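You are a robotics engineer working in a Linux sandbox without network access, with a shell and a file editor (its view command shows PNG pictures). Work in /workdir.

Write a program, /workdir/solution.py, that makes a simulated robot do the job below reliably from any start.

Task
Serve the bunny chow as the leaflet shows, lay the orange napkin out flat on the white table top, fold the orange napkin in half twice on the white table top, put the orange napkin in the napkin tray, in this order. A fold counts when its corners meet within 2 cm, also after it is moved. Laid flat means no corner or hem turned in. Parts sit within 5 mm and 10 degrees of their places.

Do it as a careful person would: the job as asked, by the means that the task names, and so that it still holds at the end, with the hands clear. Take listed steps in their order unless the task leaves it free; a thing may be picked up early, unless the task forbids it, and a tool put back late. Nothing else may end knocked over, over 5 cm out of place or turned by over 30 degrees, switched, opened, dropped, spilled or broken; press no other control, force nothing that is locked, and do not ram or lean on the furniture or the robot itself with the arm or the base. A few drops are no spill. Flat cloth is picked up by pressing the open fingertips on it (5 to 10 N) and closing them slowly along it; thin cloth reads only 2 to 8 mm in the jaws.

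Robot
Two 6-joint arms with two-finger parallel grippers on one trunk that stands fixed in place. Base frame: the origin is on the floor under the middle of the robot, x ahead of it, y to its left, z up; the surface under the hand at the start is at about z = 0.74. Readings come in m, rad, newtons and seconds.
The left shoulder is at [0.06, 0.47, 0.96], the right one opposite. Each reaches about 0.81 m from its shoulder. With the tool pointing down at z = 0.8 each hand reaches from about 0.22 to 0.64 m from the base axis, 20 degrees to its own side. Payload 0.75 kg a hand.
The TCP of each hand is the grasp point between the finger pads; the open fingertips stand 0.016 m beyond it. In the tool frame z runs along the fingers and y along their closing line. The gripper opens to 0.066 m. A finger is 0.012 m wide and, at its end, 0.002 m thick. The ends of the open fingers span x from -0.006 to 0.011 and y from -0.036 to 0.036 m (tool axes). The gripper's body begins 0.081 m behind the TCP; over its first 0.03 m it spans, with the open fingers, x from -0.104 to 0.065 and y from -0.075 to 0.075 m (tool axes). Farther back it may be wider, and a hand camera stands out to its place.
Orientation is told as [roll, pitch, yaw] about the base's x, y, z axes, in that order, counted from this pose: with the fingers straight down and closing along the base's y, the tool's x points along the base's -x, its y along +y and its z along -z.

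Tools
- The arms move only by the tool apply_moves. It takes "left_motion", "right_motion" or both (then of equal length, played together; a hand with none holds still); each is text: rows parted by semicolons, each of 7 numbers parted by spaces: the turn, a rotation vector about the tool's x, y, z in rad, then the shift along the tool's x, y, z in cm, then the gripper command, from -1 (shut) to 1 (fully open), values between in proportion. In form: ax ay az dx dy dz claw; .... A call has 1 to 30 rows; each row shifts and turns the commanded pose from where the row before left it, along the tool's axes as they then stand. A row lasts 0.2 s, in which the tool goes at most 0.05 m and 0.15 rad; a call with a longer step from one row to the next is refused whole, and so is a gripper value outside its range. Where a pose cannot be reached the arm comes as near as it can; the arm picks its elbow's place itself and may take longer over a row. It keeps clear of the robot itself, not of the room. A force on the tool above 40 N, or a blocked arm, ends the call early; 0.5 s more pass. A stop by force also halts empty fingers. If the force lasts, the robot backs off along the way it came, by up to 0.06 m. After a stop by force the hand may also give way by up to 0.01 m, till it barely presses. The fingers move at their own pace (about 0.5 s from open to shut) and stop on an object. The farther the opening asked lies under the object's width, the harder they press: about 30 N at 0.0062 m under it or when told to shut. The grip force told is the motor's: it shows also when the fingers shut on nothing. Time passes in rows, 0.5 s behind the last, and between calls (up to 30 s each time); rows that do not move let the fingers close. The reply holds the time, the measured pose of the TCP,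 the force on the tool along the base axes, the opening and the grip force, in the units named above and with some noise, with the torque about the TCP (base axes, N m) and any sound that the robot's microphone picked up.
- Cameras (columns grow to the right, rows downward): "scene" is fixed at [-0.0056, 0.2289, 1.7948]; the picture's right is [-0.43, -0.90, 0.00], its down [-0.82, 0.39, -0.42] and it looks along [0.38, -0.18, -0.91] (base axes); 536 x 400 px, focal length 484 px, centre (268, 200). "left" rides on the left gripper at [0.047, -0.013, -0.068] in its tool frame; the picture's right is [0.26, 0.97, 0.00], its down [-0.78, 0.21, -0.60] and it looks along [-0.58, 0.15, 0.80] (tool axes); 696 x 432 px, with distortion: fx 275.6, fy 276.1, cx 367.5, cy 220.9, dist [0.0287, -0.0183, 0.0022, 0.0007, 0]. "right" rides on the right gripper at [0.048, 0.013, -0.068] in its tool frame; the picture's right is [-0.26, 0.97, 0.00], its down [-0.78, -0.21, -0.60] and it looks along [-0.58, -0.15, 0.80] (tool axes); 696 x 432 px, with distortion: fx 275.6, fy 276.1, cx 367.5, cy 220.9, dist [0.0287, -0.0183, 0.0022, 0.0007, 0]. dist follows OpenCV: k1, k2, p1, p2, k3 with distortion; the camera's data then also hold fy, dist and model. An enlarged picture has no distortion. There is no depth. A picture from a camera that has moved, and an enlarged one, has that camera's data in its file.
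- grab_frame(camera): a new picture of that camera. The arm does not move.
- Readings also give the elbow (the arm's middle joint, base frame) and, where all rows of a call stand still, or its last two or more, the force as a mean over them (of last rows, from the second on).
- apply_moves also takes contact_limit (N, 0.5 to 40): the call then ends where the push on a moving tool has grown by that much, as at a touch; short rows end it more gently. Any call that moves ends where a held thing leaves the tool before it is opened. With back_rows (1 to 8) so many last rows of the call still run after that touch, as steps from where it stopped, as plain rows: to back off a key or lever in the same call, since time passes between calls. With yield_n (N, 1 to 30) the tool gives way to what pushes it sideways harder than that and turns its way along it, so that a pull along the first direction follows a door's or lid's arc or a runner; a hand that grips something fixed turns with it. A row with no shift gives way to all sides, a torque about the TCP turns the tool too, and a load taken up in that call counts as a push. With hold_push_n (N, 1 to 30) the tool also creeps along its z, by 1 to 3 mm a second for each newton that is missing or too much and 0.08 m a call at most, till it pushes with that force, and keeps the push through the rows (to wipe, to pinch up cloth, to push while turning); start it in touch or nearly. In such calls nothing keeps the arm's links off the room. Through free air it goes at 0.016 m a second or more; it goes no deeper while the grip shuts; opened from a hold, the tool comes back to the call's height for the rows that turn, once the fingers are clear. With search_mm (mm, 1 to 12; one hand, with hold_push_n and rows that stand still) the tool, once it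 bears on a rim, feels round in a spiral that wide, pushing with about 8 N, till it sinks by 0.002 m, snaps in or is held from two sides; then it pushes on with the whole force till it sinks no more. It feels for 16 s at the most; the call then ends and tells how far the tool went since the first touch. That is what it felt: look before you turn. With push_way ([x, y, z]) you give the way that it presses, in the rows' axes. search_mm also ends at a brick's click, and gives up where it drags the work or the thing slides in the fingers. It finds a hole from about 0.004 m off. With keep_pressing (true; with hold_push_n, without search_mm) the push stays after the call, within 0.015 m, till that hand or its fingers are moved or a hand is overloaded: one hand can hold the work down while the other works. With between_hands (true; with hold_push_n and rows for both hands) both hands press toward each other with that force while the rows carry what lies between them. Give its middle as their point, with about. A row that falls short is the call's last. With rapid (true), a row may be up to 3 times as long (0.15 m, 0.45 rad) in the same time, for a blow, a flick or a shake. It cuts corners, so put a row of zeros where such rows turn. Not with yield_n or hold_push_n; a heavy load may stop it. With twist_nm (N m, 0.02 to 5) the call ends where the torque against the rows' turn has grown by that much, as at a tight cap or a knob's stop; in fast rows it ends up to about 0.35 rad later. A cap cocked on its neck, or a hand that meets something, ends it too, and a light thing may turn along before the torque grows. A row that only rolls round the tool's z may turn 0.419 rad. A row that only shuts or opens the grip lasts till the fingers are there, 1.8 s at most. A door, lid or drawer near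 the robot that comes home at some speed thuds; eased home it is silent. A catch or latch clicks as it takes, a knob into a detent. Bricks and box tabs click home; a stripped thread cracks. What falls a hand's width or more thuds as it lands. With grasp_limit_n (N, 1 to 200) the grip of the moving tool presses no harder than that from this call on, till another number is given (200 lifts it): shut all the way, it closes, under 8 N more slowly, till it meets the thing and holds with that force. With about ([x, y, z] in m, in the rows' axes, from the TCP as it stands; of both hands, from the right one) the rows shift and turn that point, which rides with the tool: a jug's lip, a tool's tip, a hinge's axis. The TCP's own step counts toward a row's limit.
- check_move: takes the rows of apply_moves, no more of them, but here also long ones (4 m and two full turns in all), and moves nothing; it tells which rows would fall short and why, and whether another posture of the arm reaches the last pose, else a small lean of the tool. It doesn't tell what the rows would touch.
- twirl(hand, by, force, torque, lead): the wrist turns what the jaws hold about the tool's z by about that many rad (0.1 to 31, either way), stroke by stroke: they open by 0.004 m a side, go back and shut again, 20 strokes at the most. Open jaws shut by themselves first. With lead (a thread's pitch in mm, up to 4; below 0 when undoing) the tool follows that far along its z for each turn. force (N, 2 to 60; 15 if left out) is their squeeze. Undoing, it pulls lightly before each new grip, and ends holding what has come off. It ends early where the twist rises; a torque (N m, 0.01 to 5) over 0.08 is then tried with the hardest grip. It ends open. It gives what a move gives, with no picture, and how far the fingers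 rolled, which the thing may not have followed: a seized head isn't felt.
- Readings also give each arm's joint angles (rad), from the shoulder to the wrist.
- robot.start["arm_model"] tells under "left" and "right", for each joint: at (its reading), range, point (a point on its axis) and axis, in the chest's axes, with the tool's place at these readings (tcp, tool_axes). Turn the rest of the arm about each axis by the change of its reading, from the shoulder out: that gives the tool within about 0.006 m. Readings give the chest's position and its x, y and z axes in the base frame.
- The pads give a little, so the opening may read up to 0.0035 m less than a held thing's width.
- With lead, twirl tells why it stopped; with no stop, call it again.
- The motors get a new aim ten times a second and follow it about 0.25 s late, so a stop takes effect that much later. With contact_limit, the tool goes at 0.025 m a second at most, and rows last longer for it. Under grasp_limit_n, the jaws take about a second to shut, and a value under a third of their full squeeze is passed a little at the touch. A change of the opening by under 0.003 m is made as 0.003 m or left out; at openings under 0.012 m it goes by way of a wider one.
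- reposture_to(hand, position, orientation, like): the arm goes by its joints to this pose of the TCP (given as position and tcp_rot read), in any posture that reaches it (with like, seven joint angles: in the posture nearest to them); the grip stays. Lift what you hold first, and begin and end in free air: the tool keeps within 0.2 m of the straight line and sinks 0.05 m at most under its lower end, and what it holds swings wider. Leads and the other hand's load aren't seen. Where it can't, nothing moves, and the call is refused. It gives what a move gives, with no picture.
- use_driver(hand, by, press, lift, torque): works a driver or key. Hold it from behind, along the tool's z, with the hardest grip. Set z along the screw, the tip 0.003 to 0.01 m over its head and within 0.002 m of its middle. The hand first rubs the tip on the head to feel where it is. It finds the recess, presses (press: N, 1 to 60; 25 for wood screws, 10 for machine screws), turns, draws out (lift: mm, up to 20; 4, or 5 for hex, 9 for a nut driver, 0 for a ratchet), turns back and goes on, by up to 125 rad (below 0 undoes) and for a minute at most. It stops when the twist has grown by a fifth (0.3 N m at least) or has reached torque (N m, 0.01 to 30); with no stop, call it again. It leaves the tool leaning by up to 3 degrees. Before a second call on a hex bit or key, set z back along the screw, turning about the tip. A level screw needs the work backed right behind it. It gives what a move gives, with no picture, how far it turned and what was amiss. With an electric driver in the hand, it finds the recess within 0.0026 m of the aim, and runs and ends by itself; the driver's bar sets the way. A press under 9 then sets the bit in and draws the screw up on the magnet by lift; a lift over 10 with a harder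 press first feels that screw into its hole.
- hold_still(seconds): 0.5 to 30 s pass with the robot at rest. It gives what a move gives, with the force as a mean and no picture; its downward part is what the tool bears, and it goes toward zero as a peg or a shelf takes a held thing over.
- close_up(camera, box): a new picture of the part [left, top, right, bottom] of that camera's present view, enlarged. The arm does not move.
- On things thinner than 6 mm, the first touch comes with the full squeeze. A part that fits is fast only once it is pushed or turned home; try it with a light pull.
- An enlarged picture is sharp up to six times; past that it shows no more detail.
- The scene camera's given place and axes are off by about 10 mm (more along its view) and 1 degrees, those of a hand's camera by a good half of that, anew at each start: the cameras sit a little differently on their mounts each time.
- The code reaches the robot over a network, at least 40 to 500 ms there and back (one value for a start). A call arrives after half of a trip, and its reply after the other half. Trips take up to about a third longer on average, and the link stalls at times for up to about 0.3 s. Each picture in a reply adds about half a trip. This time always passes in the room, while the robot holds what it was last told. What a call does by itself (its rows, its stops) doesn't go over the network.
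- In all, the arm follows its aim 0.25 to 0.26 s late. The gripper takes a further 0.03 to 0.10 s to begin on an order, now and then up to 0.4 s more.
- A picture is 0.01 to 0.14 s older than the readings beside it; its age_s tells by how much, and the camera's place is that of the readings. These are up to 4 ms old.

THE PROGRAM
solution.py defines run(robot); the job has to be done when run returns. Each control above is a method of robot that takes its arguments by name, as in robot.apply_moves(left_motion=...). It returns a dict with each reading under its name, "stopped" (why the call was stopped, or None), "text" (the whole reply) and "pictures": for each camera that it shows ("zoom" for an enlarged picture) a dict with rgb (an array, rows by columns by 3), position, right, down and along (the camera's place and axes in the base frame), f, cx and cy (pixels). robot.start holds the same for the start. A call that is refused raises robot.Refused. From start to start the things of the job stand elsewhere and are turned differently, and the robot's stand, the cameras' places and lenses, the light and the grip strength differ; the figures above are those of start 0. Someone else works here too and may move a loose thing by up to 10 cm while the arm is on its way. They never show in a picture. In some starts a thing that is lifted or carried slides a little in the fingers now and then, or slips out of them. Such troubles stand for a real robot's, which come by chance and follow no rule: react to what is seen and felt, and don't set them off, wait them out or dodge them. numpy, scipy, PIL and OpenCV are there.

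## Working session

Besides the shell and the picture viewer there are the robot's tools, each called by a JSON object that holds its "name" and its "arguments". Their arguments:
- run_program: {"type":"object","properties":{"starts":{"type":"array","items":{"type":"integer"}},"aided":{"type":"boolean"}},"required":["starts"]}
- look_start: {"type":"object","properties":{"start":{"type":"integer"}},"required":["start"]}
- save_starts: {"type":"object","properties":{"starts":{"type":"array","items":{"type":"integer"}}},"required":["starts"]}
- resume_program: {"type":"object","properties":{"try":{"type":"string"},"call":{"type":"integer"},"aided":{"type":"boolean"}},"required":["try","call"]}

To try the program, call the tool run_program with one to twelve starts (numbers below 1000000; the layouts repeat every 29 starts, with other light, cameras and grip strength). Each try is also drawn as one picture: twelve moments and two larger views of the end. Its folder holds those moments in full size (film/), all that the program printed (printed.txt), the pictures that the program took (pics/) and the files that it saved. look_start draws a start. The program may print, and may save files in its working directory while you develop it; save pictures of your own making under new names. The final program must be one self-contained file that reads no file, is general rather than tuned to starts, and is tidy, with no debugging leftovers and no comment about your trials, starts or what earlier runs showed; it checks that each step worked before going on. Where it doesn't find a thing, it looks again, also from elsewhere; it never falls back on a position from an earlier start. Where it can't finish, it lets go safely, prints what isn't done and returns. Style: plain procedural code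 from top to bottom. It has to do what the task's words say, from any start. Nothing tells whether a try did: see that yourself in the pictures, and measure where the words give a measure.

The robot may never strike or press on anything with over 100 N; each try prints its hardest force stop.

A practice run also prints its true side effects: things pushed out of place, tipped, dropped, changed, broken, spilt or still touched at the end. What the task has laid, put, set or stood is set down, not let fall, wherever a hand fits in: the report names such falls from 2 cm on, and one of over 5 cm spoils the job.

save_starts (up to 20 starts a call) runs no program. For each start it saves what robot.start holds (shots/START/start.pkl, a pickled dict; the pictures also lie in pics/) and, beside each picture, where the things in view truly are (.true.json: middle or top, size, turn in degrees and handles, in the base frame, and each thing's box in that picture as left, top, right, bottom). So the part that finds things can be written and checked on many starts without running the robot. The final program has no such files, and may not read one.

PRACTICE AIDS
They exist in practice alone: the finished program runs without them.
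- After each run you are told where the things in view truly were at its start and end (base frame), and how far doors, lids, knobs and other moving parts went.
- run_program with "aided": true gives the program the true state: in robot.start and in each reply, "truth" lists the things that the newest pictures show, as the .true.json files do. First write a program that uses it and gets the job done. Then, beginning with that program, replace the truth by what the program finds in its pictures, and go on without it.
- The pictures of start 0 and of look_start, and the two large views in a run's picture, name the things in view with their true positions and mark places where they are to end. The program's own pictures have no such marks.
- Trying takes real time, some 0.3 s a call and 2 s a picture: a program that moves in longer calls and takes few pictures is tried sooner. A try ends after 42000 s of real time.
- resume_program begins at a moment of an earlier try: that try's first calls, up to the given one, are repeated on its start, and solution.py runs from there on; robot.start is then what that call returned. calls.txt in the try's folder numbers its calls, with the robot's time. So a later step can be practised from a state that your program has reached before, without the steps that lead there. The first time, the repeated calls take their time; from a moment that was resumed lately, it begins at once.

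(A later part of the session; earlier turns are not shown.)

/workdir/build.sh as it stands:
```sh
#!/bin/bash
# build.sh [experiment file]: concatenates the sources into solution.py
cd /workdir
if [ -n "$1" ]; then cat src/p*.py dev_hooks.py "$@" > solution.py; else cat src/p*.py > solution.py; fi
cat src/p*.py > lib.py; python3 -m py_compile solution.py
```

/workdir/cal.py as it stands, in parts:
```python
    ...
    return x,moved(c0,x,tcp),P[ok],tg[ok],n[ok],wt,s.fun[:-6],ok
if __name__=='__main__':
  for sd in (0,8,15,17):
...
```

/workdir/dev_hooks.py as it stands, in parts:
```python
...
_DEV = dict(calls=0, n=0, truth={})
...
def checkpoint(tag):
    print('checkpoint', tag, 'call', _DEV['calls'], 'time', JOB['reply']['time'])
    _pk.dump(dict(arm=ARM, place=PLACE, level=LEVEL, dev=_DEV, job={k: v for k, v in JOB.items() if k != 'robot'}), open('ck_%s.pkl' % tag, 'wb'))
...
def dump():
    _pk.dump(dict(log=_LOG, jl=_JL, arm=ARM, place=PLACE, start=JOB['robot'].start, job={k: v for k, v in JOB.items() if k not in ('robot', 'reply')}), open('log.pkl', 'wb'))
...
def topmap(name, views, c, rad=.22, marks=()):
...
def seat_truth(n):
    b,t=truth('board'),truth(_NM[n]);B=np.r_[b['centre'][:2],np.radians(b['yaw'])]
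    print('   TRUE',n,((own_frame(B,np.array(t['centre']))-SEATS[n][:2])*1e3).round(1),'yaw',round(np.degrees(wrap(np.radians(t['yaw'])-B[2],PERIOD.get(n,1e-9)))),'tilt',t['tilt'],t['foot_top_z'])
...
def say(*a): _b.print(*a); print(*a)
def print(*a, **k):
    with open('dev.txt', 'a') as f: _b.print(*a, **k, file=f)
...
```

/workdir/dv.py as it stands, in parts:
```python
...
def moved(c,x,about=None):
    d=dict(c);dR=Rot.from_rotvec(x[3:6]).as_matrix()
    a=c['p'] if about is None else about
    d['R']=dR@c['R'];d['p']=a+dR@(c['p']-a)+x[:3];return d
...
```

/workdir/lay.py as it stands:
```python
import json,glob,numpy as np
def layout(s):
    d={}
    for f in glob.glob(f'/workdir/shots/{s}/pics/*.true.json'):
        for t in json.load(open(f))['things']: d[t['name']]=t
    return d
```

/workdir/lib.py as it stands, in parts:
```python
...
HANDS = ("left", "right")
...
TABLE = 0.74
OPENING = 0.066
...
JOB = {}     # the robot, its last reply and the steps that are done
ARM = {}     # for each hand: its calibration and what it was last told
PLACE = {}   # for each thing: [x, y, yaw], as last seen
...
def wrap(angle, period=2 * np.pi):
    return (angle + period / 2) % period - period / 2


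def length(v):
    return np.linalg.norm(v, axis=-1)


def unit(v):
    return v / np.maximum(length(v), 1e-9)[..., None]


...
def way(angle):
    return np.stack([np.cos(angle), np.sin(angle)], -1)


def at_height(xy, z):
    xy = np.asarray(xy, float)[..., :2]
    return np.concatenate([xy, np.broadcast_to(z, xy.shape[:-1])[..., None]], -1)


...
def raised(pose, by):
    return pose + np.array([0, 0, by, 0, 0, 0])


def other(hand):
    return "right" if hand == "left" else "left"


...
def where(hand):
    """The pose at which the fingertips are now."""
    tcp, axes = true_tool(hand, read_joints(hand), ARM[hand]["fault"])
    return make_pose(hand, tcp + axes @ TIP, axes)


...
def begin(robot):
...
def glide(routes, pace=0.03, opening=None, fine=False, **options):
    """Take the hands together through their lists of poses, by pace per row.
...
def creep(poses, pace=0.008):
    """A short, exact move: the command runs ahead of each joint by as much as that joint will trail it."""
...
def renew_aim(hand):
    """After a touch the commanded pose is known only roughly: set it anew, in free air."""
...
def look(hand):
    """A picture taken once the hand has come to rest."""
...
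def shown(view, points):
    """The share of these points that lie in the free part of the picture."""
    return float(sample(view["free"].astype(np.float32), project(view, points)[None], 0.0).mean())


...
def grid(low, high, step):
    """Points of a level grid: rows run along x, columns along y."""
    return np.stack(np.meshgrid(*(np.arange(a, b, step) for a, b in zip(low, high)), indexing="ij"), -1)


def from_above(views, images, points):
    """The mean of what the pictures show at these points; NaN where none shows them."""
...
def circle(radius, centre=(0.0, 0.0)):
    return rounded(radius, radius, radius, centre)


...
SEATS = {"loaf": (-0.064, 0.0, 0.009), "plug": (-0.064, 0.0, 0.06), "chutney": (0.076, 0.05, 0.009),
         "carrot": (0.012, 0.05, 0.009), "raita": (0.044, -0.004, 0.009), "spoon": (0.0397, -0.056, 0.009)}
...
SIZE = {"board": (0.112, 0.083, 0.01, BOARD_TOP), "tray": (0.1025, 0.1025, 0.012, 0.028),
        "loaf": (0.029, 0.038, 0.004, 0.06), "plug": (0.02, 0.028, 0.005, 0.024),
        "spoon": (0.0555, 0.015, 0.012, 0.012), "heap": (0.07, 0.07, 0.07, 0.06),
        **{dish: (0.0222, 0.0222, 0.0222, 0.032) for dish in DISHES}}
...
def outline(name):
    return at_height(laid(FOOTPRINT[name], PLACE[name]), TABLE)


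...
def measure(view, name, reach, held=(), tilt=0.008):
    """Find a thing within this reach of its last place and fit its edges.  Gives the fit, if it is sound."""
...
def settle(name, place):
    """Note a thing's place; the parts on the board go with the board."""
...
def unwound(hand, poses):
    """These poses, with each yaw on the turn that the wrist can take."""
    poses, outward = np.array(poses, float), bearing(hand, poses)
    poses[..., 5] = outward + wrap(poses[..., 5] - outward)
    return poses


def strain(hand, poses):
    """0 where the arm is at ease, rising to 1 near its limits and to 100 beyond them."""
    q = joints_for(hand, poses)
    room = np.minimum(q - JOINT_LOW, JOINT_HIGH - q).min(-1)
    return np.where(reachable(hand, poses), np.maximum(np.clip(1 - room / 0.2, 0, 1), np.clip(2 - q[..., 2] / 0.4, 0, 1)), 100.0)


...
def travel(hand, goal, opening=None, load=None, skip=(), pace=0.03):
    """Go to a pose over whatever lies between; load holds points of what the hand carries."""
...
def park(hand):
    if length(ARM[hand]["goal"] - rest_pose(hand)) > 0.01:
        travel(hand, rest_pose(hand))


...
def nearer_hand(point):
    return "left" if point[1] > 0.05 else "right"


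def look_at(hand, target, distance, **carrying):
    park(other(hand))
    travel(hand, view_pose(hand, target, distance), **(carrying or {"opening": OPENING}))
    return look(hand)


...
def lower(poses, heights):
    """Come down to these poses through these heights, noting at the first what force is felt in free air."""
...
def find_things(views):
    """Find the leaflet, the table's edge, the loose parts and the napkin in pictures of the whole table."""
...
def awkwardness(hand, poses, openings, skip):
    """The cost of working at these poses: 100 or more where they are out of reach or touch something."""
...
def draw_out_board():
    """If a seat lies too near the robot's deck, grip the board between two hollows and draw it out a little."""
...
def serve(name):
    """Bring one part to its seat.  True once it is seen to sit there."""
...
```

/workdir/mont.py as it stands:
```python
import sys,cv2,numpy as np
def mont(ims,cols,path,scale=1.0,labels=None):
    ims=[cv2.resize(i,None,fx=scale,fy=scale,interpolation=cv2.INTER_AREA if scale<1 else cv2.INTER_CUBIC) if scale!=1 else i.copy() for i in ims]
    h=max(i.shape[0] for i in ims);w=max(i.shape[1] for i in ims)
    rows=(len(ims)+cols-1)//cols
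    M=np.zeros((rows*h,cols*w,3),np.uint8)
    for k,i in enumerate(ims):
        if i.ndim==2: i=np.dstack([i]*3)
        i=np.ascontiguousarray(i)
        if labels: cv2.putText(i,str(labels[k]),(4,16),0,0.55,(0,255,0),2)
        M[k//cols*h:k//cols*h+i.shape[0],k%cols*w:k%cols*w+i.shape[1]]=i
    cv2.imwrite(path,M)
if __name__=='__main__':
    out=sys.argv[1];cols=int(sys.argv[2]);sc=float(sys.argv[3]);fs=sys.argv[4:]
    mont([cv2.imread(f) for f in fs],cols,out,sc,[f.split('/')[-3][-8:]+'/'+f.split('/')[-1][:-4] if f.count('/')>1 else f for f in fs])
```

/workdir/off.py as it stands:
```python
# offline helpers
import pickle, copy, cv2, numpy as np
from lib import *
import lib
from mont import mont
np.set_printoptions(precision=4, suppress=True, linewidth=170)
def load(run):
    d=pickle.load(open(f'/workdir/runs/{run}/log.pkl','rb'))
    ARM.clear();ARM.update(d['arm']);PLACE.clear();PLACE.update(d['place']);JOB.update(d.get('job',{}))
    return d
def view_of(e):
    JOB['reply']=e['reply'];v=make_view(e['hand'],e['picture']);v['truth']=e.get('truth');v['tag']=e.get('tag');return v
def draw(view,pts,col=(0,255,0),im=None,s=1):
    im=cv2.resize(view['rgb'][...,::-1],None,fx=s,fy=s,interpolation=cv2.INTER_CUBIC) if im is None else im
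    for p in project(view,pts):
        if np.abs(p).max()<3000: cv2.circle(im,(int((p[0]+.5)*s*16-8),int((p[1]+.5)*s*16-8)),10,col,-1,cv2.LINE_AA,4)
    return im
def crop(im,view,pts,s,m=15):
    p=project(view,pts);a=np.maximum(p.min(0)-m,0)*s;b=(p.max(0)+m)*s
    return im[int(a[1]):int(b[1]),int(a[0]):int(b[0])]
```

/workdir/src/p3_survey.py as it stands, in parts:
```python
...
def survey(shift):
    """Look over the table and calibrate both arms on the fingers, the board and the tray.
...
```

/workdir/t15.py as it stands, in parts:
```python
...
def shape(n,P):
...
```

```bash
cd /workdir; python3 - <<'P'
from lay import layout
import numpy as np
for s in range(29):
    T=layout(s);g=lambda k:T.get(k,{});n=g('orange napkin');b=g('serving board');t=g('napkin tray') or {'centre':g('tray').get('top'),'yaw':g('tray').get('yaw')};tb=T.get('white table top');l=T.get('leaflet')
    print(s,'edge',tb and round(tb['top'][0]-.32,2),'ty',tb and tb['top'][1],'board',b['centre'][:2],b['yaw'],'tray',t['centre'] and t['centre'][:2],t['yaw'],'leaf',l and l['centre'][:2],'nap',' '.join('%d,%d,%d'%(c[0]*100,c[1]*100,round(c[2]*1000)-740) for c in n['own_corners']))
P
```

```text
0 edge None ty None board [0.292, -0.208] -93.0 tray [0.389, 0.428] -78.0 leaf [0.715, -0.168] nap 44,20,1 42,13,9 50,5,1 53,25,3
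1 edge 0.24 ty 0.04 board [0.341, -0.168] -96.0 tray [0.38, 0.401] -88.0 leaf [0.769, -0.151] nap 44,20,0 41,11,20 49,5,1 56,29,1
2 edge 0.19 ty 0.04 board [0.314, -0.221] 91.0 tray [0.346, 0.463] -79.0 leaf [0.714, -0.152] nap 42,20,1 38,11,22 44,4,1 52,22,4
3 edge 0.14 ty 0.04 board [0.263, -0.196] -91.0 tray [0.365, 0.44] -117.0 leaf [0.654, -0.123] nap 34,19,1 33,10,6 41,6,3 42,27,1
4 edge 0.19 ty -0.01 board [0.306, -0.225] -90.0 tray [0.449, 0.347] -73.0 leaf [0.716, -0.152] nap 44,14,0 38,5,21 42,-3,2 56,15,1
5 edge 0.24 ty -0.06 board [0.329, -0.271] -88.0 tray [0.428, 0.373] -123.0 leaf None nap 44,8,0 40,2,14 48,-8,1 51,13,3
6 edge 0.29 ty 0.09 board [0.414, -0.07] 92.0 tray [0.493, 0.513] -94.0 leaf None nap 53,25,0 56,15,6 59,9,1 62,30,1
7 edge 0.19 ty 0.14 board [0.313, -0.077] -88.0 tray [0.343, 0.558] -71.0 leaf [0.715, -0.024] nap 37,31,1 30,24,0 36,18,1 50,35,1
8 edge 0.19 ty 0.04 board [0.293, -0.067] -87.0 tray [0.357, 0.433] -79.0 leaf [0.707, -0.158] nap 43,20,0 40,14,18 46,4,1 53,23,2
9 edge 0.14 ty -0.06 board [0.245, -0.292] -82.0 tray [0.358, 0.328] -99.0 leaf [0.644, -0.21] nap 31,8,1 36,-2,17 40,-4,1 40,17,1
10 edge 0.24 ty 0.09 board [0.356, -0.125] -90.0 tray [0.493, 0.509] -93.0 leaf None nap 45,26,1 41,21,15 44,12,1 55,30,0
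11 edge 0.24 ty 0.04 board [0.331, -0.171] -87.0 tray [0.355, 0.346] -91.0 leaf [0.761, -0.127] nap 41,21,1 42,9,4 42,4,1 51,24,4
12 edge 0.24 ty -0.06 board [0.354, -0.242] -80.0 tray [0.466, 0.298] -106.0 leaf [0.754, -0.231] nap 48,11,0 45,5,16 50,-2,1 59,18,4
13 edge 0.19 ty -0.01 board [0.319, -0.219] -88.0 tray [0.331, 0.303] -92.0 leaf [0.692, -0.094] nap 35,7,0 33,0,15 47,-6,1 45,16,3
14 edge 0.24 ty 0.04 board [0.342, -0.11] -89.0 tray [0.516, 0.475] -113.0 leaf None nap 46,17,0 43,9,17 50,5,1 57,25,1
15 edge 0.14 ty 0.09 board [0.242, -0.133] -95.0 tray [0.355, 0.514] -108.0 leaf [0.669, -0.075] nap 34,20,0 29,14,17 37,4,1 45,26,1
16 edge 0.19 ty 0.14 board [0.306, -0.004] -95.0 tray [0.321, 0.474] -82.0 leaf [0.691, -0.014] nap 40,28,1 34,25,18 35,13,1 53,26,1
17 edge 0.24 ty 0.09 board [0.361, -0.017] 90.0 tray [0.432, 0.474] -102.0 leaf [0.734, -0.087] nap 48,25,1 52,13,12 53,11,1 57,31,1
18 edge 0.19 ty 0.09 board [0.306, -0.125] -90.0 tray [0.313, 0.453] -93.0 leaf None nap 38,22,1 35,15,13 38,8,4 48,27,1
19 edge 0.24 ty 0.04 board [0.352, -0.203] -100.0 tray [0.45, 0.402] -80.0 leaf [0.753, -0.145] nap 43,20,0 39,16,16 45,4,1 54,24,2
20 edge 0.19 ty 0.04 board [0.346, -0.206] -93.0 tray [0.461, 0.447] -60.0 leaf [0.707, -0.164] nap 41,13,0 39,6,29 49,0,14 50,19,2
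21 edge 0.19 ty -0.01 board [0.332, -0.269] -71.0 tray [0.424, 0.349] -119.0 leaf None nap 34,13,1 32,7,18 40,-1,1 44,22,1
22 edge 0.19 ty -0.06 board [0.325, -0.299] -81.0 tray [0.304, 0.348] -91.0 leaf [0.705, -0.26] nap 40,6,0 37,0,6 42,-10,6 50,9,1
23 edge 0.19 ty 0.04 board [0.319, -0.168] -90.0 tray [0.443, 0.449] -110.0 leaf [0.702, -0.206] nap 42,22,1 45,10,8 45,6,1 51,27,4
24 edge 0.19 ty -0.06 board [0.301, -0.174] -85.0 tray [0.371, 0.346] -53.0 leaf [0.702, -0.267] nap 43,6,0 38,-1,3 42,-8,1 55,12,1
25 edge 0.19 ty 0.04 board [0.289, -0.176] -89.0 tray [0.403, 0.452] -67.0 leaf [0.704, -0.14] nap 35,17,0 33,11,11 43,3,1 43,23,1
26 edge 0.19 ty 0.04 board [0.307, -0.17] -96.0 tray [0.311, 0.446] -88.0 leaf [0.713, -0.164] nap 35,20,1 32,15,26 40,4,2 44,26,8
27 edge 0.14 ty -0.01 board [0.277, -0.242] -4.0 tray [0.362, 0.382] -80.0 leaf [0.662, -0.172] nap 38,14,0 34,8,27 45,0,1 47,21,1
28 edge 0.14 ty -0.01 board [0.245, -0.225] -81.0 tray [0.395, 0.43] -99.0 leaf [0.663, -0.126] nap 29,11,0 27,4,9 33,-2,1 40,16,1
```

```bash
cd /workdir; ls runs/02[2-7]_start22/x*.png | tr '\n' ' '; python3 - <<'P'
import glob,cv2,numpy as np
fs=sorted(glob.glob('/workdir/runs/02[3-5]_start22/x*.png'))
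ims=[]
for f in fs[:20]:
    i=cv2.imread(f);i=cv2.resize(i,(int(260*i.shape[1]/i.shape[0]),260),interpolation=cv2.INTER_AREA);cv2.putText(i,f.split('/')[-2][:3]+f.split('/')[-1][:-4],(2,14),0,.5,(0,200,0),2);ims.append(i)
rows=[np.hstack(ims[k:k+4]) for k in range(0,len(ims),4)];W=max(r.shape[1] for r in rows)
cv2.imwrite('/workdir/v/a.png',np.vstack([np.pad(r,((0,0),(0,W-r.shape[1]),(0,0))) for r in rows]))
P
```

```text
runs/022_start22/x06_pinched.png runs/022_start22/x07_pinched.png runs/022_start22/x08_s.png runs/022_start22/x09_s.png runs/023_start22/x06_pinched.png runs/023_start22/x07_pinched.png runs/023_start22/x08_s.png runs/023_start22/x09_s.png runs/024_start22/x09_s.png runs/024_start22/x10_s.png runs/025_start22/x09_s.png runs/025_start22/x10_s.png runs/025_start22/x11_l.png runs/025_start22/x12_r.png runs/025_start22/x13_s.png runs/025_start22/x14_s.png runs/026_start22/x11_top.png runs/026_start22/x12_s.png runs/026_start22/x13_s.png runs/026_start22/x14_top.png runs/027_start22/x15_c.png runs/027_start22/x16_top.png 
```

View /workdir/v/a.png

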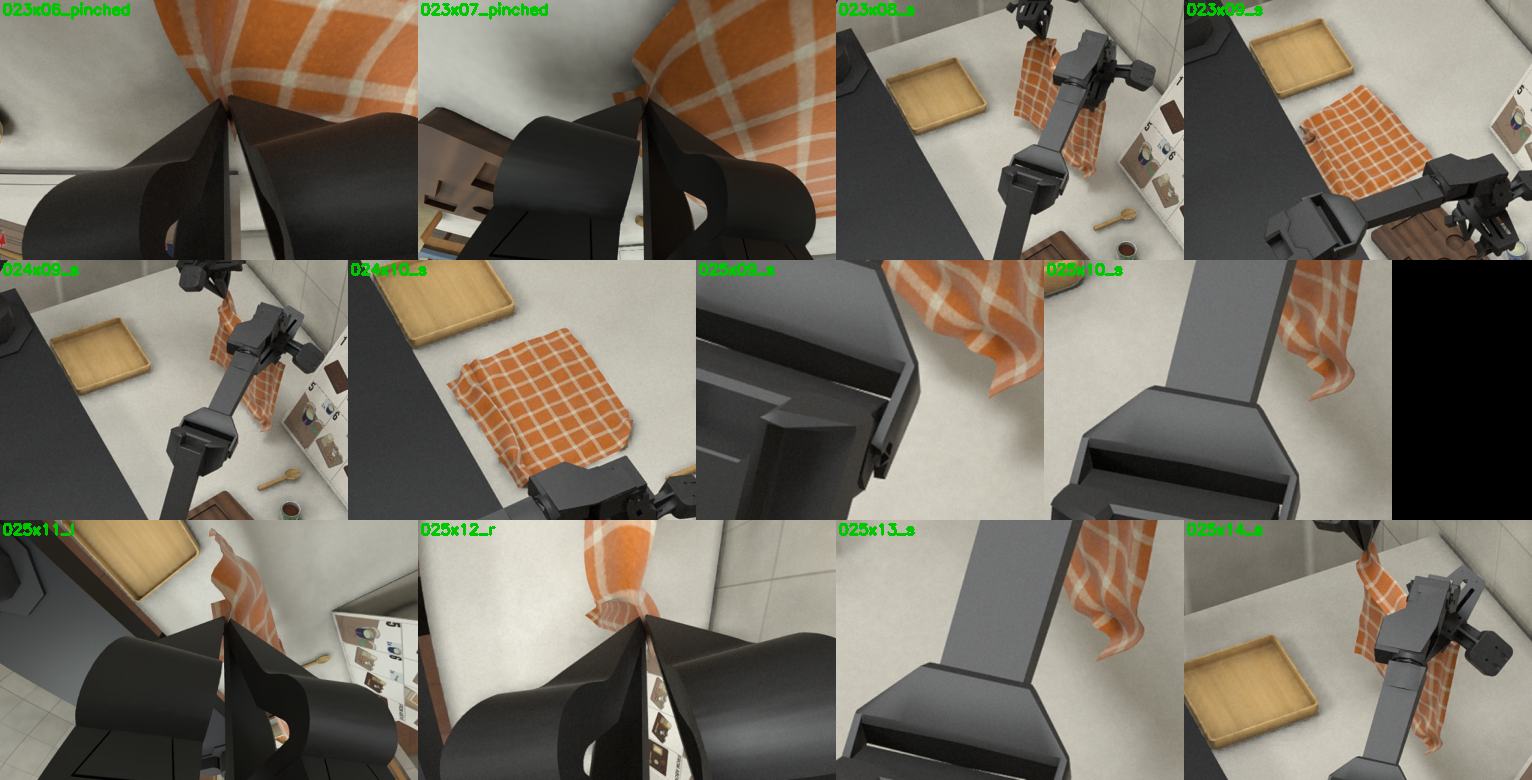

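```bash
cd /workdir; cat > t24.py <<'P'
from off import *
import glob,sys
def top(views,c,rad,n):
    pts = at_height(grid(np.asarray(c[:2]) - rad, np.asarray(c[:2]) + rad, 2*rad / n), TABLE+.002)
    im = np.dstack([from_above(views, [np.where(v['free'], v['rgb'][..., k] / v['white'][k] * 200, np.nan).astype(np.float32) for v in views], pts) for k in (2, 1, 0)])
    im = np.ascontiguousarray(np.clip(np.nan_to_num(im), 0, 255).astype(np.uint8)[::-1, ::-1])[:n,:n]
    return np.ascontiguousarray(im), lambda p: (int((c[1] + rad - p[1]) * n/2 / rad), int((c[0] + rad - p[0]) * n/2 / rad))
if __name__=='__main__':
  ims=[]
  for run in sorted(glob.glob('runs/051*'))+['runs/050_start1','runs/050_start7','runs/050_start27','runs/041_start16']:
    d=load(run[5:]);T=d['log'][8]['truth']['orange napkin'];c=np.array(T['centre'])
    vs=[view_of(e) for e in d['log'][:22] if e['hand']=='left']
    ring=at_height(circle(.14,c[:2]),TABLE)
    v=max(vs,key=lambda v:shown(v,ring)+unit(v['eye']-c)[2])
    im,px=top([v],c,.17,380)
    for i,p in enumerate(T['own_corners']): cv2.circle(im,px(p),3,(0,255,0),-1);cv2.putText(im,str(i),px(p),0,.6,(255,0,0),2)
    cv2.putText(im,run[5:],(2,14),0,.5,(0,200,0),2);ims.append(im)
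  cv2.imwrite('v/a.png',np.vstack([np.hstack(ims[k:k+4]) for k in range(0,12,4)]))
P
python3 t24.py
```

```text
(no output)
```

View /workdir/v/a.png

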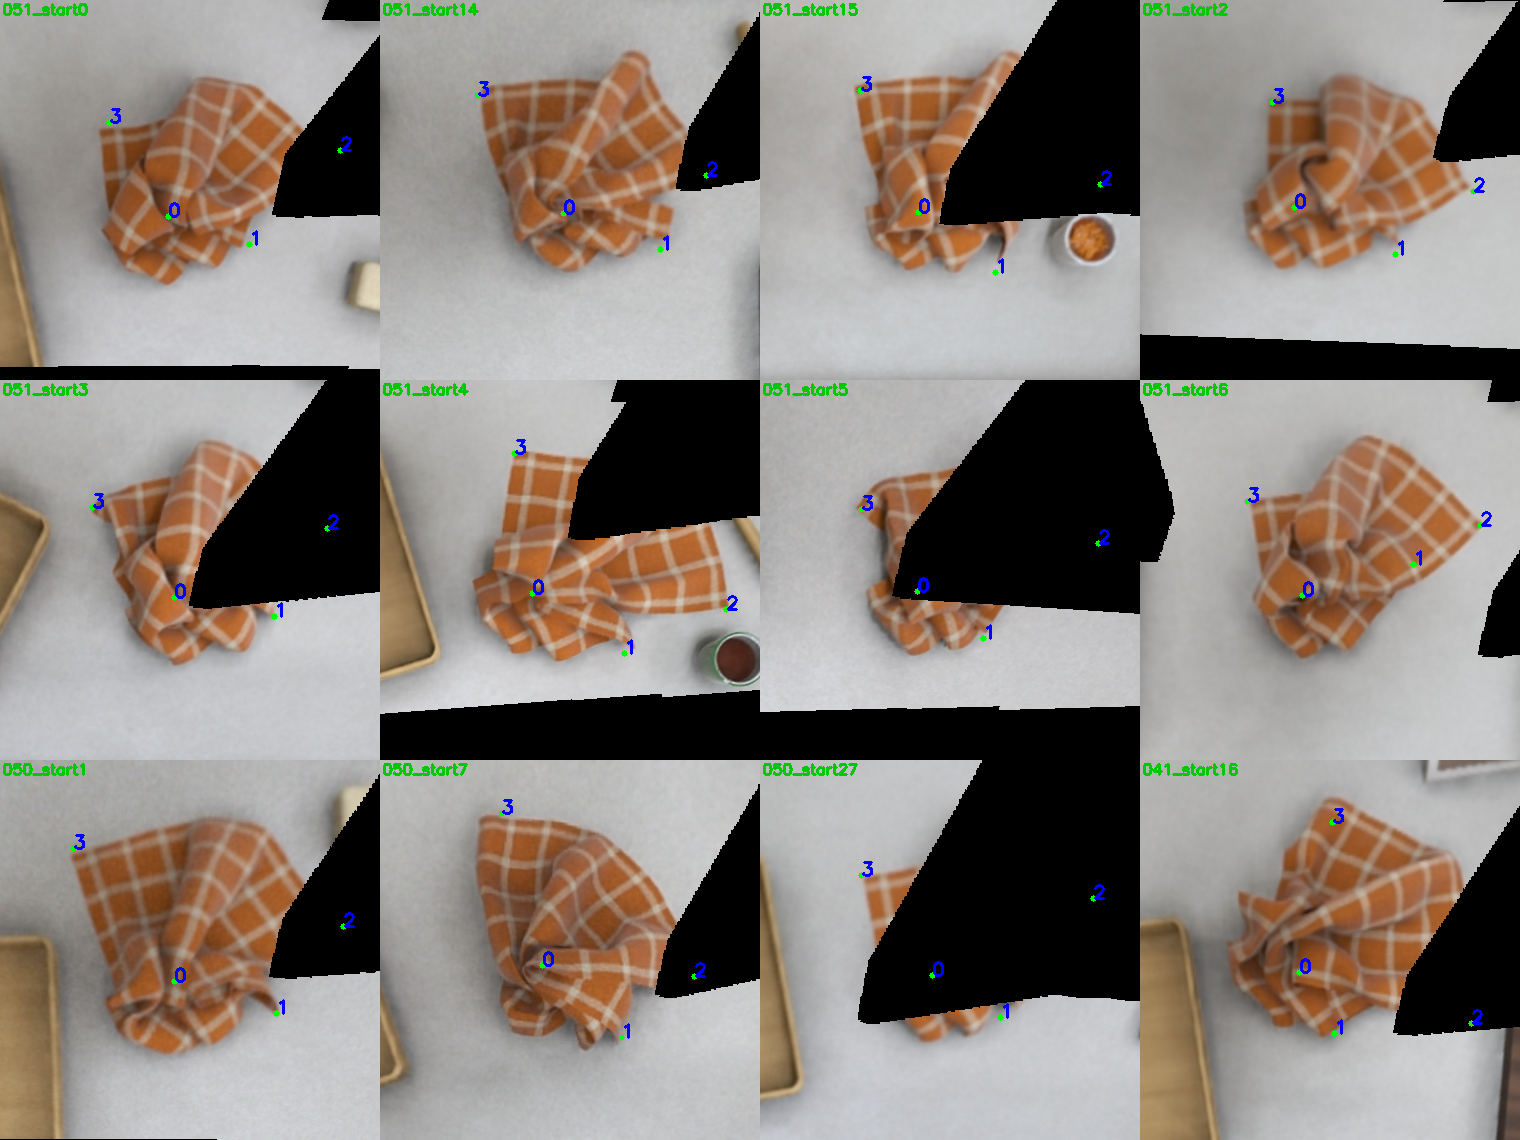

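```bash
cd /workdir; sed -n 82,97p src/p3_survey.py; cat > src/p6_board.py <<'P'


# ---------------------------------------------------------------- making room for the napkin

NAPKIN = 0.298


def napkin_spot():
    """The middle of the place where the napkin is to be spread: before the leaflet, beside the tray."""
    x = JOB["edge"] + 0.205
    if "leaflet" in PLACE:
        x = min(x, PLACE["leaflet"][0] - 0.18)
    return np.array([max(x, 0.37), min(0.07, outline("tray")[:, 1].min() - 0.19)])


def see_board():
    """Measure the board, looking farther around where it has been moved."""
    hand = nearer_hand(PLACE["board"])
    for distance, reach in ((0.3, 0.04), (0.36, 0.14)):
        view = look_at(hand, PLACE["board"], distance)
        if measure(view, "board", 0.0) or measure(view, "board", reach):
            return True
    return False


def push_poses(hand, sign):
    """Leaning poses with both fingertips at the side of the board from which it is pushed to the left (1) or right (-1)."""
    yaw = PLACE["board"][2]
    push = sign * np.pi / 2 + wrap(yaw - sign * np.pi / 2, np.pi / 2)
    touch = PLACE["board"][:2] - SIZE["board"][int(abs(np.cos(push - yaw)) < 0.7)] * way(push)
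    return unwound(hand, [[*touch, TABLE + 0.007, 0.0, -lean * np.cos(flip), push + flip]
                          for lean in np.arange(0.2, 1.05, 0.1) for flip in (0.0, np.pi)])


def slide_board(y):
    """Push the board, with what is on it, sideways to this y.  True once it is seen there."""
    for _ in range(6):
        if not see_board():
            return False
        stroke = np.clip(y - PLACE["board"][1], -0.06, 0.06)
        print('   slide', PLACE['board'], y)
        if abs(stroke) < 0.012:
            return True
        sign, plans = np.sign(stroke), []
        before, after = np.array([0, -0.014 * sign, 0, 0, 0, 0]), np.array([0, stroke, 0, 0, 0, 0])
        for hand in HANDS:
            poses = push_poses(hand, sign)
            cost = (awkwardness(hand, poses, np.full(len(poses), OPENING), ["board", "heap"]) + np.abs(poses[:, 4])
                    + strain(hand, poses + before) + strain(hand, poses + after))
            plans.append((cost.min(), hand, cost.argmin()))
        cost, hand, choice = min(plans)
        if cost > 100:
            return False
        planned = push_poses(hand, sign)[choice]
        print('   push', hand, planned, cost)
        park(other(hand))
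        travel(hand, raised(planned + before, 0.06), OPENING)
        measure(look(hand), "board", 0.14)
        pose = push_poses(hand, sign)[choice]
        if length(pose[:2] - planned[:2]) < 0.015:
            lower({hand: pose + before}, [0.03, 0.012, 0.0])
            creep({hand: pose + after}, pace=0.005)
            glide({hand: [pose + after + before, raised(pose + after + before, 0.07)]}, pace=0.012)
            renew_aim(hand)
            settle("board", PLACE["board"] + after[:3])
    return False


def make_room():
    """Push the board to the right until the napkin has room beside it."""
    excess = outline("board")[:, 1].max() - (JOB["spot"][1] - 0.195)
    return excess < 0.012 or slide_board(PLACE["board"][1] - excess)
P
cat > e10.py <<'P'
def serve_all(robot):
    begin(robot)
    for h in HANDS: ARM[h]['drifted']=True; renew_aim(h)
    vs=survey(0.0) or survey(0.03)
    find_things(vs[:6]);print('edge',JOB['edge'],_DEV['truth'].get('white table top'))
    JOB['home']=PLACE['board'].copy()
    draw_out_board()
    for k,n in enumerate(SEATS):
        JOB['tag']=n
        r=serve(n);print(n,r,JOB['reply']['time'])
        if not r: break
        JOB['done'].append(n)
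    checkpoint('served');say(JOB['done'],_DEV['calls'])
def run(robot):
    try:
        serve_all(robot)
        JOB['tag']='room';JOB['spot']=napkin_spot();print('spot',JOB['spot'])
        say('room',make_room(),JOB['spot'])
        for n in SEATS: seat_truth(n)
        checkpoint('room');JOB['tag']='heap'
        c=JOB['cloth'].mean(0)
        vs=[look_at('left',c+[d,0],.33) for d in (-.07,.07)]
        topmap('heap',vs,c);say(_DEV['calls'])
    finally: dump()
P
./build.sh e10.py
```

```text
            fits = [fit_thing(view, name, *lying_at(place), LOOSE, reaches=(16, 10, 6, 3, 2, 2)) for place in (PLACE[name], guess)]
            fit = max(fits, key=lambda fit: fit["met"])
            if fit["met"] > (110 if name == "board" else 80) and fit["share"] > 0.55:
                found.append(sighting(view, name, fit, floor))
    return found


def aim_camera(hand, target, distance, angles):
    """Poses with these angles that show the target in the free part of the hand's picture."""
    poses = np.c_[np.zeros((len(angles), 3)), angles]
    axes = attitude(poses)
    offset, mounted = camera_at(hand, np.zeros(3), np.eye(3), ARM[hand]["fault"])
    ray = mounted @ unit(np.array([0.0, -0.42, 1.0]))
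    poses[:, :3] = target - axes @ (offset + distance * ray - TIP)
    return poses
```

{"name": "run_program", "arguments": {"starts": [8,9,13,16,17,24,28], "aided": true}}

```text
start 8: the program ran to its end; ended at 456 s after 291 calls; force stops 0; side effects: none; picture: runs/052_start8/film.png
truly, at the start (base frame, m): serving board middle [0.293, -0.067, 0.748], turned -87.0 degrees; curry-filled loaf middle [0.48, -0.174, 0.77], turned 85.0 degrees; bread plug middle [0.311, -0.301, 0.752], turned -95.0 degrees; sambal spoon middle [0.503, -0.043, 0.746], turned 108.0 degrees; carrot sambal dish middle [0.516, -0.353, 0.756], turned -104.0 degrees; chutney dish middle [0.562, -0.154, 0.756], turned 70.0 degrees; raita dish middle [0.31, -0.38, 0.756], turned 47.0 degrees; orange napkin middle [0.455, 0.181, 0.76], its own corners [[0.439, 0.205, 0.74], [0.402, 0.144, 0.758], [0.46, 0.046, 0.741], [0.534, 0.232, 0.742]], 27% lying open; white table top top [0.506, 0.04, 0.74], turned -90.0 degrees; tray top [0.357, 0.433, 0.745], turned -79.0 degrees; leaflet middle [0.707, -0.158, 0.873], turned -91.0 degrees; napkin tray middle [0.357, 0.433, 0.754], turned -79.0 degrees
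truly, at the end (base frame, m): serving board middle [0.321, -0.242, 0.748], turned -83.0 degrees; curry-filled loaf middle [0.314, -0.179, 0.779], turned -83.0 degrees; bread plug middle [0.315, -0.181, 0.812], turned 97.0 degrees; sambal spoon middle [0.269, -0.291, 0.755], turned -84.0 degrees; carrot sambal dish middle [0.371, -0.248, 0.765], turned -159.0 degrees; chutney dish middle [0.379, -0.311, 0.765], turned -2.0 degrees; raita dish middle [0.322, -0.287, 0.765], turned 113.0 degrees; orange napkin middle [0.455, 0.181, 0.76], its own corners [[0.439, 0.205, 0.74], [0.402, 0.144, 0.758], [0.46, 0.046, 0.741], [0.534, 0.232, 0.742]], 27% lying open; white table top top [0.506, 0.04, 0.74], turned -90.0 degrees; napkin tray middle [0.357, 0.433, 0.754], turned -79.0 degrees; leaflet middle [0.707, -0.158, 0.873], turned -91.0 degrees
['loaf', 'plug', 'chutney', 'carrot', 'raita', 'spoon'] 249
room True [0.386 0.07 ]
291

start 9: the program ran to its end; ended at 314 s after 231 calls; force stops 0; side effects: none; picture: runs/052_start9/film.png
truly, at the start (base frame, m): serving board middle [0.245, -0.292, 0.748], turned -82.0 degrees; curry-filled loaf middle [0.466, -0.352, 0.77], turned 116.0 degrees; bread plug middle [0.443, -0.255, 0.752], turned 169.0 degrees; sambal spoon middle [0.468, -0.148, 0.746], turned 15.0 degrees; carrot sambal dish middle [0.403, -0.448, 0.756], turned 95.0 degrees; chutney dish middle [0.485, -0.489, 0.756], turned 12.0 degrees; raita dish middle [0.353, -0.537, 0.756], turned -30.0 degrees; orange napkin middle [0.353, 0.073, 0.758], its own corners [[0.319, 0.087, 0.741], [0.363, -0.029, 0.757], [0.4, -0.047, 0.741], [0.4, 0.174, 0.741]], 33% lying open; white table top top [0.456, -0.06, 0.74], turned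 -90.0 degrees; tray top [0.358, 0.328, 0.745], turned -99.0 degrees; leaflet middle [0.644, -0.21, 0.873], turned -90.0 degrees; napkin tray middle [0.358, 0.328, 0.754], turned -99.0 degrees
truly, at the end (base frame, m): serving board middle [0.286, -0.293, 0.748], turned -81.0 degrees; curry-filled loaf middle [0.277, -0.231, 0.779], turned 99.0 degrees; bread plug middle [0.278, -0.233, 0.812], turned 99.0 degrees; sambal spoon middle [0.238, -0.343, 0.755], turned -81.0 degrees; carrot sambal dish middle [0.337, -0.298, 0.765], turned 11.0 degrees; chutney dish middle [0.346, -0.361, 0.765], turned -71.0 degrees; raita dish middle [0.289, -0.338, 0.765], turned -126.0 degrees; orange napkin middle [0.353, 0.073, 0.758], its own corners [[0.319, 0.087, 0.741], [0.363, -0.029, 0.757], [0.4, -0.047, 0.741], [0.4, 0.174, 0.741]], 33% lying open; white table top top [0.456, -0.06, 0.74], turned -90.0 degrees; napkin tray middle [0.358, 0.328, 0.754], turned -99.0 degrees; leaflet middle [0.644, -0.21, 0.873], turned -90.0 degrees
['loaf', 'plug', 'chutney', 'carrot', 'raita', 'spoon'] 225
room True [0.37   0.0191]
231

start 13: the program ran to its end; ended at 360 s after 256 calls; force stops 0; side effects: none; picture: runs/052_start13/film.png
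truly, at the start (base frame, m): serving board middle [0.319, -0.219, 0.748], turned -88.0 degrees; curry-filled loaf middle [0.512, -0.316, 0.77], turned -111.0 degrees; bread plug middle [0.318, -0.527, 0.752], turned -5.0 degrees; sambal spoon middle [0.523, -0.102, 0.746], turned -70.0 degrees; carrot sambal dish middle [0.562, -0.445, 0.756], turned 80.0 degrees; chutney dish middle [0.366, -0.397, 0.756], turned -163.0 degrees; raita dish middle [0.291, -0.387, 0.756], turned 123.0 degrees; orange napkin middle [0.392, 0.056, 0.756], its own corners [[0.351, 0.074, 0.74], [0.337, 0.007, 0.755], [0.47, -0.067, 0.741], [0.454, 0.163, 0.743]], 35% lying open; white table top top [0.506, -0.01, 0.74], turned -90.0 degrees; tray top [0.331, 0.303, 0.745], turned -92.0 degrees; napkin tray middle [0.331, 0.303, 0.754], turned -92.0 degrees; leaflet middle [0.692, -0.094, 0.873], turned -95.0 degrees
truly, at the end (base frame, m): serving board middle [0.314, -0.307, 0.748], turned -86.0 degrees; curry-filled loaf middle [0.31, -0.245, 0.779], turned 94.0 degrees; bread plug middle [0.312, -0.246, 0.812], turned 94.0 degrees; sambal spoon middle [0.262, -0.349, 0.755], turned -86.0 degrees; carrot sambal dish middle [0.365, -0.315, 0.765], turned -6.0 degrees; chutney dish middle [0.369, -0.379, 0.765], turned 113.0 degrees; raita dish middle [0.313, -0.352, 0.765], turned 39.0 degrees; orange napkin middle [0.392, 0.056, 0.756], its own corners [[0.351, 0.074, 0.74], [0.337, 0.007, 0.755], [0.47, -0.067, 0.741], [0.454, 0.163, 0.743]], 35% lying open; white table top top [0.506, -0.01, 0.74], turned -90.0 degrees; tray top [0.331, 0.303, 0.745], turned -92.0 degrees; leaflet middle [0.692, -0.094, 0.873], turned -95.0 degrees; napkin tray middle [0.331, 0.303, 0.754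], turned -92.0 degrees
['loaf', 'plug', 'chutney', 'carrot', 'raita', 'spoon'] 229
room True [0.389  0.0109]
256

start 16: the program ran to its end; ended at 487 s after 294 calls; force stops 0; side effects: none; picture: runs/052_start16/film.png
truly, at the start (base frame, m): serving board middle [0.306, -0.004, 0.748], turned -95.0 degrees; curry-filled loaf middle [0.479, -0.139, 0.77], turned -100.0 degrees; bread plug middle [0.512, -0.319, 0.752], turned 85.0 degrees; sambal spoon middle [0.482, 0.078, 0.746], turned -4.0 degrees; carrot sambal dish middle [0.502, -0.044, 0.756], turned -60.0 degrees; chutney dish middle [0.465, -0.226, 0.756], turned -73.0 degrees; raita dish middle [0.368, -0.362, 0.756], turned -10.0 degrees; orange napkin middle [0.424, 0.262, 0.755], its own corners [[0.404, 0.289, 0.741], [0.349, 0.258, 0.758], [0.358, 0.135, 0.741], [0.538, 0.26, 0.741]], 38% lying open; white table top top [0.506, 0.14, 0.74], turned -90.0 degrees; tray top [0.321, 0.474, 0.745], turned -82.0 degrees; napkin tray middle [0.321, 0.474, 0.754], turned -82.0 degrees; leaflet middle [0.691, -0.014, 0.873], turned -81.0 degrees
truly, at the end (base frame, m): serving board middle [0.297, -0.245, 0.748], turned -92.0 degrees; curry-filled loaf middle [0.297, -0.182, 0.779], turned -92.0 degrees; bread plug middle [0.296, -0.184, 0.812], turned 88.0 degrees; sambal spoon middle [0.239, -0.281, 0.755], turned -91.0 degrees; carrot sambal dish middle [0.345, -0.258, 0.765], turned 13.0 degrees; chutney dish middle [0.344, -0.323, 0.765], turned -167.0 degrees; raita dish middle [0.291, -0.288, 0.765], turned -55.0 degrees; orange napkin middle [0.424, 0.262, 0.755], its own corners [[0.404, 0.289, 0.741], [0.349, 0.258, 0.758], [0.358, 0.135, 0.741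], [0.538, 0.26, 0.741]], 38% lying open; white table top top [0.506, 0.14, 0.74], turned -90.0 degrees; tray top [0.321, 0.474, 0.745], turned -82.0 degrees; leaflet middle [0.691, -0.014, 0.873], turned -81.0 degrees; napkin tray middle [0.321, 0.474, 0.754], turned -82.0 degrees
['loaf', 'plug', 'chutney', 'carrot', 'raita', 'spoon'] 237
room True [0.401 0.07 ]
294

start 17: the program ran to its end; ended at 663 s after 388 calls; force stops 0; side effects: none; picture: runs/052_start17/film.png
truly, at the start (base frame, m): serving board middle [0.361, -0.017, 0.748], turned 90.0 degrees; curry-filled loaf middle [0.445, -0.208, 0.77], turned 52.0 degrees; bread plug middle [0.318, -0.29, 0.752], turned -1.0 degrees; sambal spoon middle [0.532, -0.007, 0.746], turned 149.0 degrees; carrot sambal dish middle [0.295, -0.205, 0.756], turned 80.0 degrees; chutney dish middle [0.512, -0.327, 0.756], turned -153.0 degrees; raita dish middle [0.363, -0.391, 0.756], turned -60.0 degrees; orange napkin middle [0.511, 0.235, 0.759], its own corners [[0.482, 0.253, 0.741], [0.525, 0.139, 0.752], [0.536, 0.112, 0.741], [0.575, 0.315, 0.741]], 28% lying open; white table top top [0.556, 0.09, 0.74], turned -90.0 degrees; tray top [0.432, 0.474, 0.745], turned -102.0 degrees; napkin tray middle [0.432, 0.474, 0.754], turned -102.0 degrees; leaflet middle [0.734, -0.087, 0.873], turned -95.0 degrees
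truly, at the end (base frame, m): serving board middle [0.361, -0.234, 0.748], turned 90.0 degrees; curry-filled loaf middle [0.36, -0.298, 0.779], turned 90.0 degrees; bread plug middle [0.358, -0.299, 0.812], turned -90.0 degrees; sambal spoon middle [0.416, -0.191, 0.755], turned 92.0 degrees; carrot sambal dish middle [0.311, -0.222, 0.765], turned -165.0 degrees; chutney dish middle [0.312, -0.158, 0.765], turned -13.0 degrees; raita dish middle [0.365, -0.19, 0.765], turned -1.0 degrees; orange napkin middle [0.511, 0.235, 0.759], its own corners [[0.482, 0.253, 0.741], [0.525, 0.139, 0.752], [0.536, 0.112, 0.741], [0.575, 0.315, 0.741]], 28% lying open; white table top top [0.556, 0.09, 0.74], turned -90.0 degrees; napkin tray middle [0.432, 0.474, 0.754], turned -102.0 degrees; leaflet middle [0.734, -0.087, 0.873], turned -95.0 degrees
['loaf', 'plug', 'chutney', 'carrot', 'raita', 'spoon'] 329
room True [0.428 0.07 ]
388

start 24: the program ran to its end; ended at 361 s after 253 calls; force stops 0; side effects: none; picture: runs/052_start24/film.png
truly, at the start (base frame, m): serving board middle [0.301, -0.174, 0.748], turned -85.0 degrees; curry-filled loaf middle [0.42, -0.516, 0.77], turned 106.0 degrees; bread plug middle [0.518, -0.351, 0.752], turned -130.0 degrees; sambal spoon middle [0.487, -0.124, 0.746], turned 130.0 degrees; carrot sambal dish middle [0.539, -0.265, 0.756], turned 80.0 degrees; chutney dish middle [0.46, -0.429, 0.756], turned -13.0 degrees; raita dish middle [0.274, -0.422, 0.756], turned 12.0 degrees; orange napkin middle [0.45, 0.039, 0.76], its own corners [[0.435, 0.068, 0.74], [0.382, -0.013, 0.743], [0.426, -0.08, 0.741], [0.55, 0.125, 0.741]], 32% lying open; white table top top [0.506, -0.06, 0.74], turned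 -90.0 degrees; tray top [0.371, 0.346, 0.745], turned -53.0 degrees; leaflet middle [0.702, -0.267, 0.873], turned -94.0 degrees; napkin tray middle [0.371, 0.346, 0.754], turned -53.0 degrees
truly, at the end (base frame, m): serving board middle [0.308, -0.291, 0.748], turned -85.0 degrees; curry-filled loaf middle [0.302, -0.229, 0.779], turned 95.0 degrees; bread plug middle [0.301, -0.228, 0.812], turned -85.0 degrees; sambal spoon middle [0.254, -0.335, 0.755], turned -86.0 degrees; carrot sambal dish middle [0.358, -0.299, 0.765], turned 37.0 degrees; chutney dish middle [0.364, -0.363, 0.765], turned -100.0 degrees; raita dish middle [0.308, -0.336, 0.765], turned 61.0 degrees; orange napkin middle [0.45, 0.039, 0.76], its own corners [[0.435, 0.068, 0.74], [0.382, -0.013, 0.743], [0.426, -0.08, 0.741], [0.55, 0.125, 0.741]], 32% lying open; white table top top [0.506, -0.06, 0.74], turned -90.0 degrees; tray top [0.371, 0.346, 0.745], turned -53.0 degrees; napkin tray middle [0.371, 0.346, 0.754], turned -53.0 degrees; leaflet middle [0.702, -0.267, 0.873], turned -94.0 degrees
['loaf', 'plug', 'chutney', 'carrot', 'raita', 'spoon'] 224
room True [0.377  0.0176]
253

start 28: the program ran to its end; ended at 426 s after 256 calls; force stops 0; side effects: none; picture: runs/052_start28/film.png
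truly, at the start (base frame, m): serving board middle [0.245, -0.225, 0.748], turned -81.0 degrees; curry-filled loaf middle [0.487, -0.409, 0.77], turned 21.0 degrees; bread plug middle [0.398, -0.298, 0.752], turned 39.0 degrees; sambal spoon middle [0.42, -0.154, 0.746], turned 109.0 degrees; carrot sambal dish middle [0.228, -0.439, 0.756], turned -165.0 degrees; chutney dish middle [0.511, -0.301, 0.756], turned 32.0 degrees; raita dish middle [0.501, -0.161, 0.756], turned -27.0 degrees; orange napkin middle [0.323, 0.099, 0.759], its own corners [[0.299, 0.117, 0.74], [0.271, 0.044, 0.749], [0.338, -0.029, 0.741], [0.404, 0.162, 0.741]], 30% lying open; white table top top [0.456, -0.01, 0.74], turned -90.0 degrees; tray top [0.395, 0.43, 0.745], turned -99.0 degrees; leaflet middle [0.663, -0.126, 0.873], turned -90.0 degrees
truly, at the end (base frame, m): serving board middle [0.285, -0.248, 0.748], turned -80.0 degrees; curry-filled loaf middle [0.273, -0.186, 0.779], turned -80.0 degrees; bread plug middle [0.272, -0.188, 0.812], turned -80.0 degrees; sambal spoon middle [0.236, -0.298, 0.755], turned -80.0 degrees; carrot sambal dish middle [0.335, -0.251, 0.765], turned 112.0 degrees; chutney dish middle [0.347, -0.314, 0.765], turned -49.0 degrees; raita dish middle [0.288, -0.292, 0.765], turned 178.0 degrees; orange napkin middle [0.323, 0.099, 0.759], its own corners [[0.299, 0.117, 0.74], [0.271, 0.044, 0.749], [0.338, -0.029, 0.741], [0.404, 0.162, 0.741]], 30% lying open; white table top top [0.456, -0.01, 0.74], turned -90.0 degrees; tray top [0.395, 0.43, 0.745], turned -99.0 degrees; leaflet middle [0.663, -0.126, 0.873], turned -90.0 degrees; napkin tray middle [0.395, 0.43, 0.754], turned -99.0 degrees
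['loaf', 'plug', 'chutney', 'carrot', 'raita', 'spoon'] 238
room True [0.3837 0.07  ]
256
```

```bash
cd /workdir; grep -H checkpoint runs/052*/dev.txt | grep room | cut -c6-80; grep -E "TRUE|LOST|stop|CAUGHT|True|False|seen|end " runs/052_start17/dev.txt | grep -v EST | cut -c1-130 | head -50; python3 - <<'P'
import glob,cv2,numpy as np
fs=sorted(glob.glob('/workdir/runs/052*/x*heap.png'))
ims=[]
for f in fs:
    i=cv2.resize(cv2.imread(f)[70:570,70:570],(380,380),interpolation=cv2.INTER_AREA);cv2.putText(i,f.split('/')[-2],(2,14),0,.5,(0,200,0),2);ims.append(i)
ims.append(ims[0]*0)
cv2.imwrite('/workdir/v/a.png',np.vstack([np.hstack(ims[k:k+4]) for k in (0,4)]))
P
```

```text
052_start13/dev.txt:checkpoint room call 250 time 351.3
052_start16/dev.txt:checkpoint room call 289 time 478.0
052_start17/dev.txt:checkpoint room call 383 time 654.1
052_start24/dev.txt:checkpoint room call 246 time 348.8
052_start28/dev.txt:checkpoint room call 251 time 415.0
052_start8/dev.txt:checkpoint room call 285 time 446.3
052_start9/dev.txt:checkpoint room call 225 time 301.5
   pressed [ 0.1 -1.1 -0.7] 2.8   end [-1.8 -2.5 -2. ] -0.9
   TRUE loaf [-3.  1.] yaw 0 tilt 1 [0.749, 0.81]
   seen [-1.3  2.1] yaw -0.0 high -1.3 tilt 0.4 share 0.98 0.0
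   TRUE loaf [-2.  1.] yaw 0 tilt 0 [0.749, 0.809]
loaf True 97.8
   end [0.4 0.8 2.4] 8.1
   TRUE plug [-1.  3.] yaw -1 tilt 2 [0.799, 0.825]
   seen [-1.8  2.7] yaw 0.2 high -0.0 tilt 0.1 share 0.89 0.0
   TRUE plug [-4.  3.] yaw 0 tilt 0 [0.8, 0.824]
plug True 141.5
   pressed [-0.3  0.5 -0.5] 2.9   end [-1.1  0.2 -1.3] -1.0
   seen [-0.9 -0.4] yaw 0.0 high -0.3 tilt 0.8 share 0.96 0.0
   TRUE chutney [-1. -0.] yaw 0 tilt 0 [0.749, 0.781]
chutney True 179.6
   pressed [-0.4  0.4 -0.8] 2.8   end [-0.4  0.8 -0.9] -0.7
   seen [0.1 0.7] yaw 0.0 high 0.3 tilt 0.8 share 0.96 0.0
   TRUE carrot [-1. -0.] yaw 0 tilt 0 [0.749, 0.781]
carrot True 221.6
   pressed [ 0.5 -0.  -1.1] 3.3   end [ 0.5  0.3 -1.4] 0.3
   seen [-0.6  0.2] yaw 0.0 high 0.5 tilt 0.7 share 0.75 0.0
   TRUE raita [0. 1.] yaw 0 tilt 0 [0.749, 0.781]
raita True 264.0
   pressed [ 2.1 -1.4  5.4] 4.1   end [ 1.6 -1.4  5.4] 2.9
   pressed [-0.6 -2.   2.5] 2.5   end [ 1.1 -2.1  2.7] 1.0
   CAUGHT 0.0099
   CAUGHT 0.01
   CAUGHT 0.01
   TRUE spoon [38.3  2. ] yaw 3 tilt 5 [0.749, 0.771]
   pressed [ 1.7 -1.   4.6] 4.6   end [ 0.3 -0.4  3.6] 6.3
   pressed [ 0.9 -2.   4.2] 2.6   end [ 2.7 -3.2  4.2] 2.5
   pressed [ 1.6 -0.8  3.6] 6.4   end [ 1.1 -0.4  2.5] 4.6
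   seen [2.9 1.6] yaw 2.1 high 4.4 tilt 2.1 share 1.00 0.0
   TRUE spoon [3.3 1.7] yaw 2 tilt 0 [0.749, 0.761]
spoon True 537.4
room True [0.428 0.07 ]
   TRUE loaf [0. 1.] yaw 0 tilt 0 [0.749, 0.809]
   TRUE plug [-1.  3.] yaw 0 tilt 0 [0.8, 0.824]
   TRUE chutney [ 0. -1.] yaw 0 tilt 0 [0.749, 0.781]
   TRUE carrot [ 0. -0.] yaw 0 tilt 0 [0.749, 0.781]
   TRUE raita [ 0. -0.] yaw 0 tilt 0 [0.749, 0.781]
   TRUE spoon [3.3 1. ] yaw 2 tilt 0 [0.749, 0.761]
```

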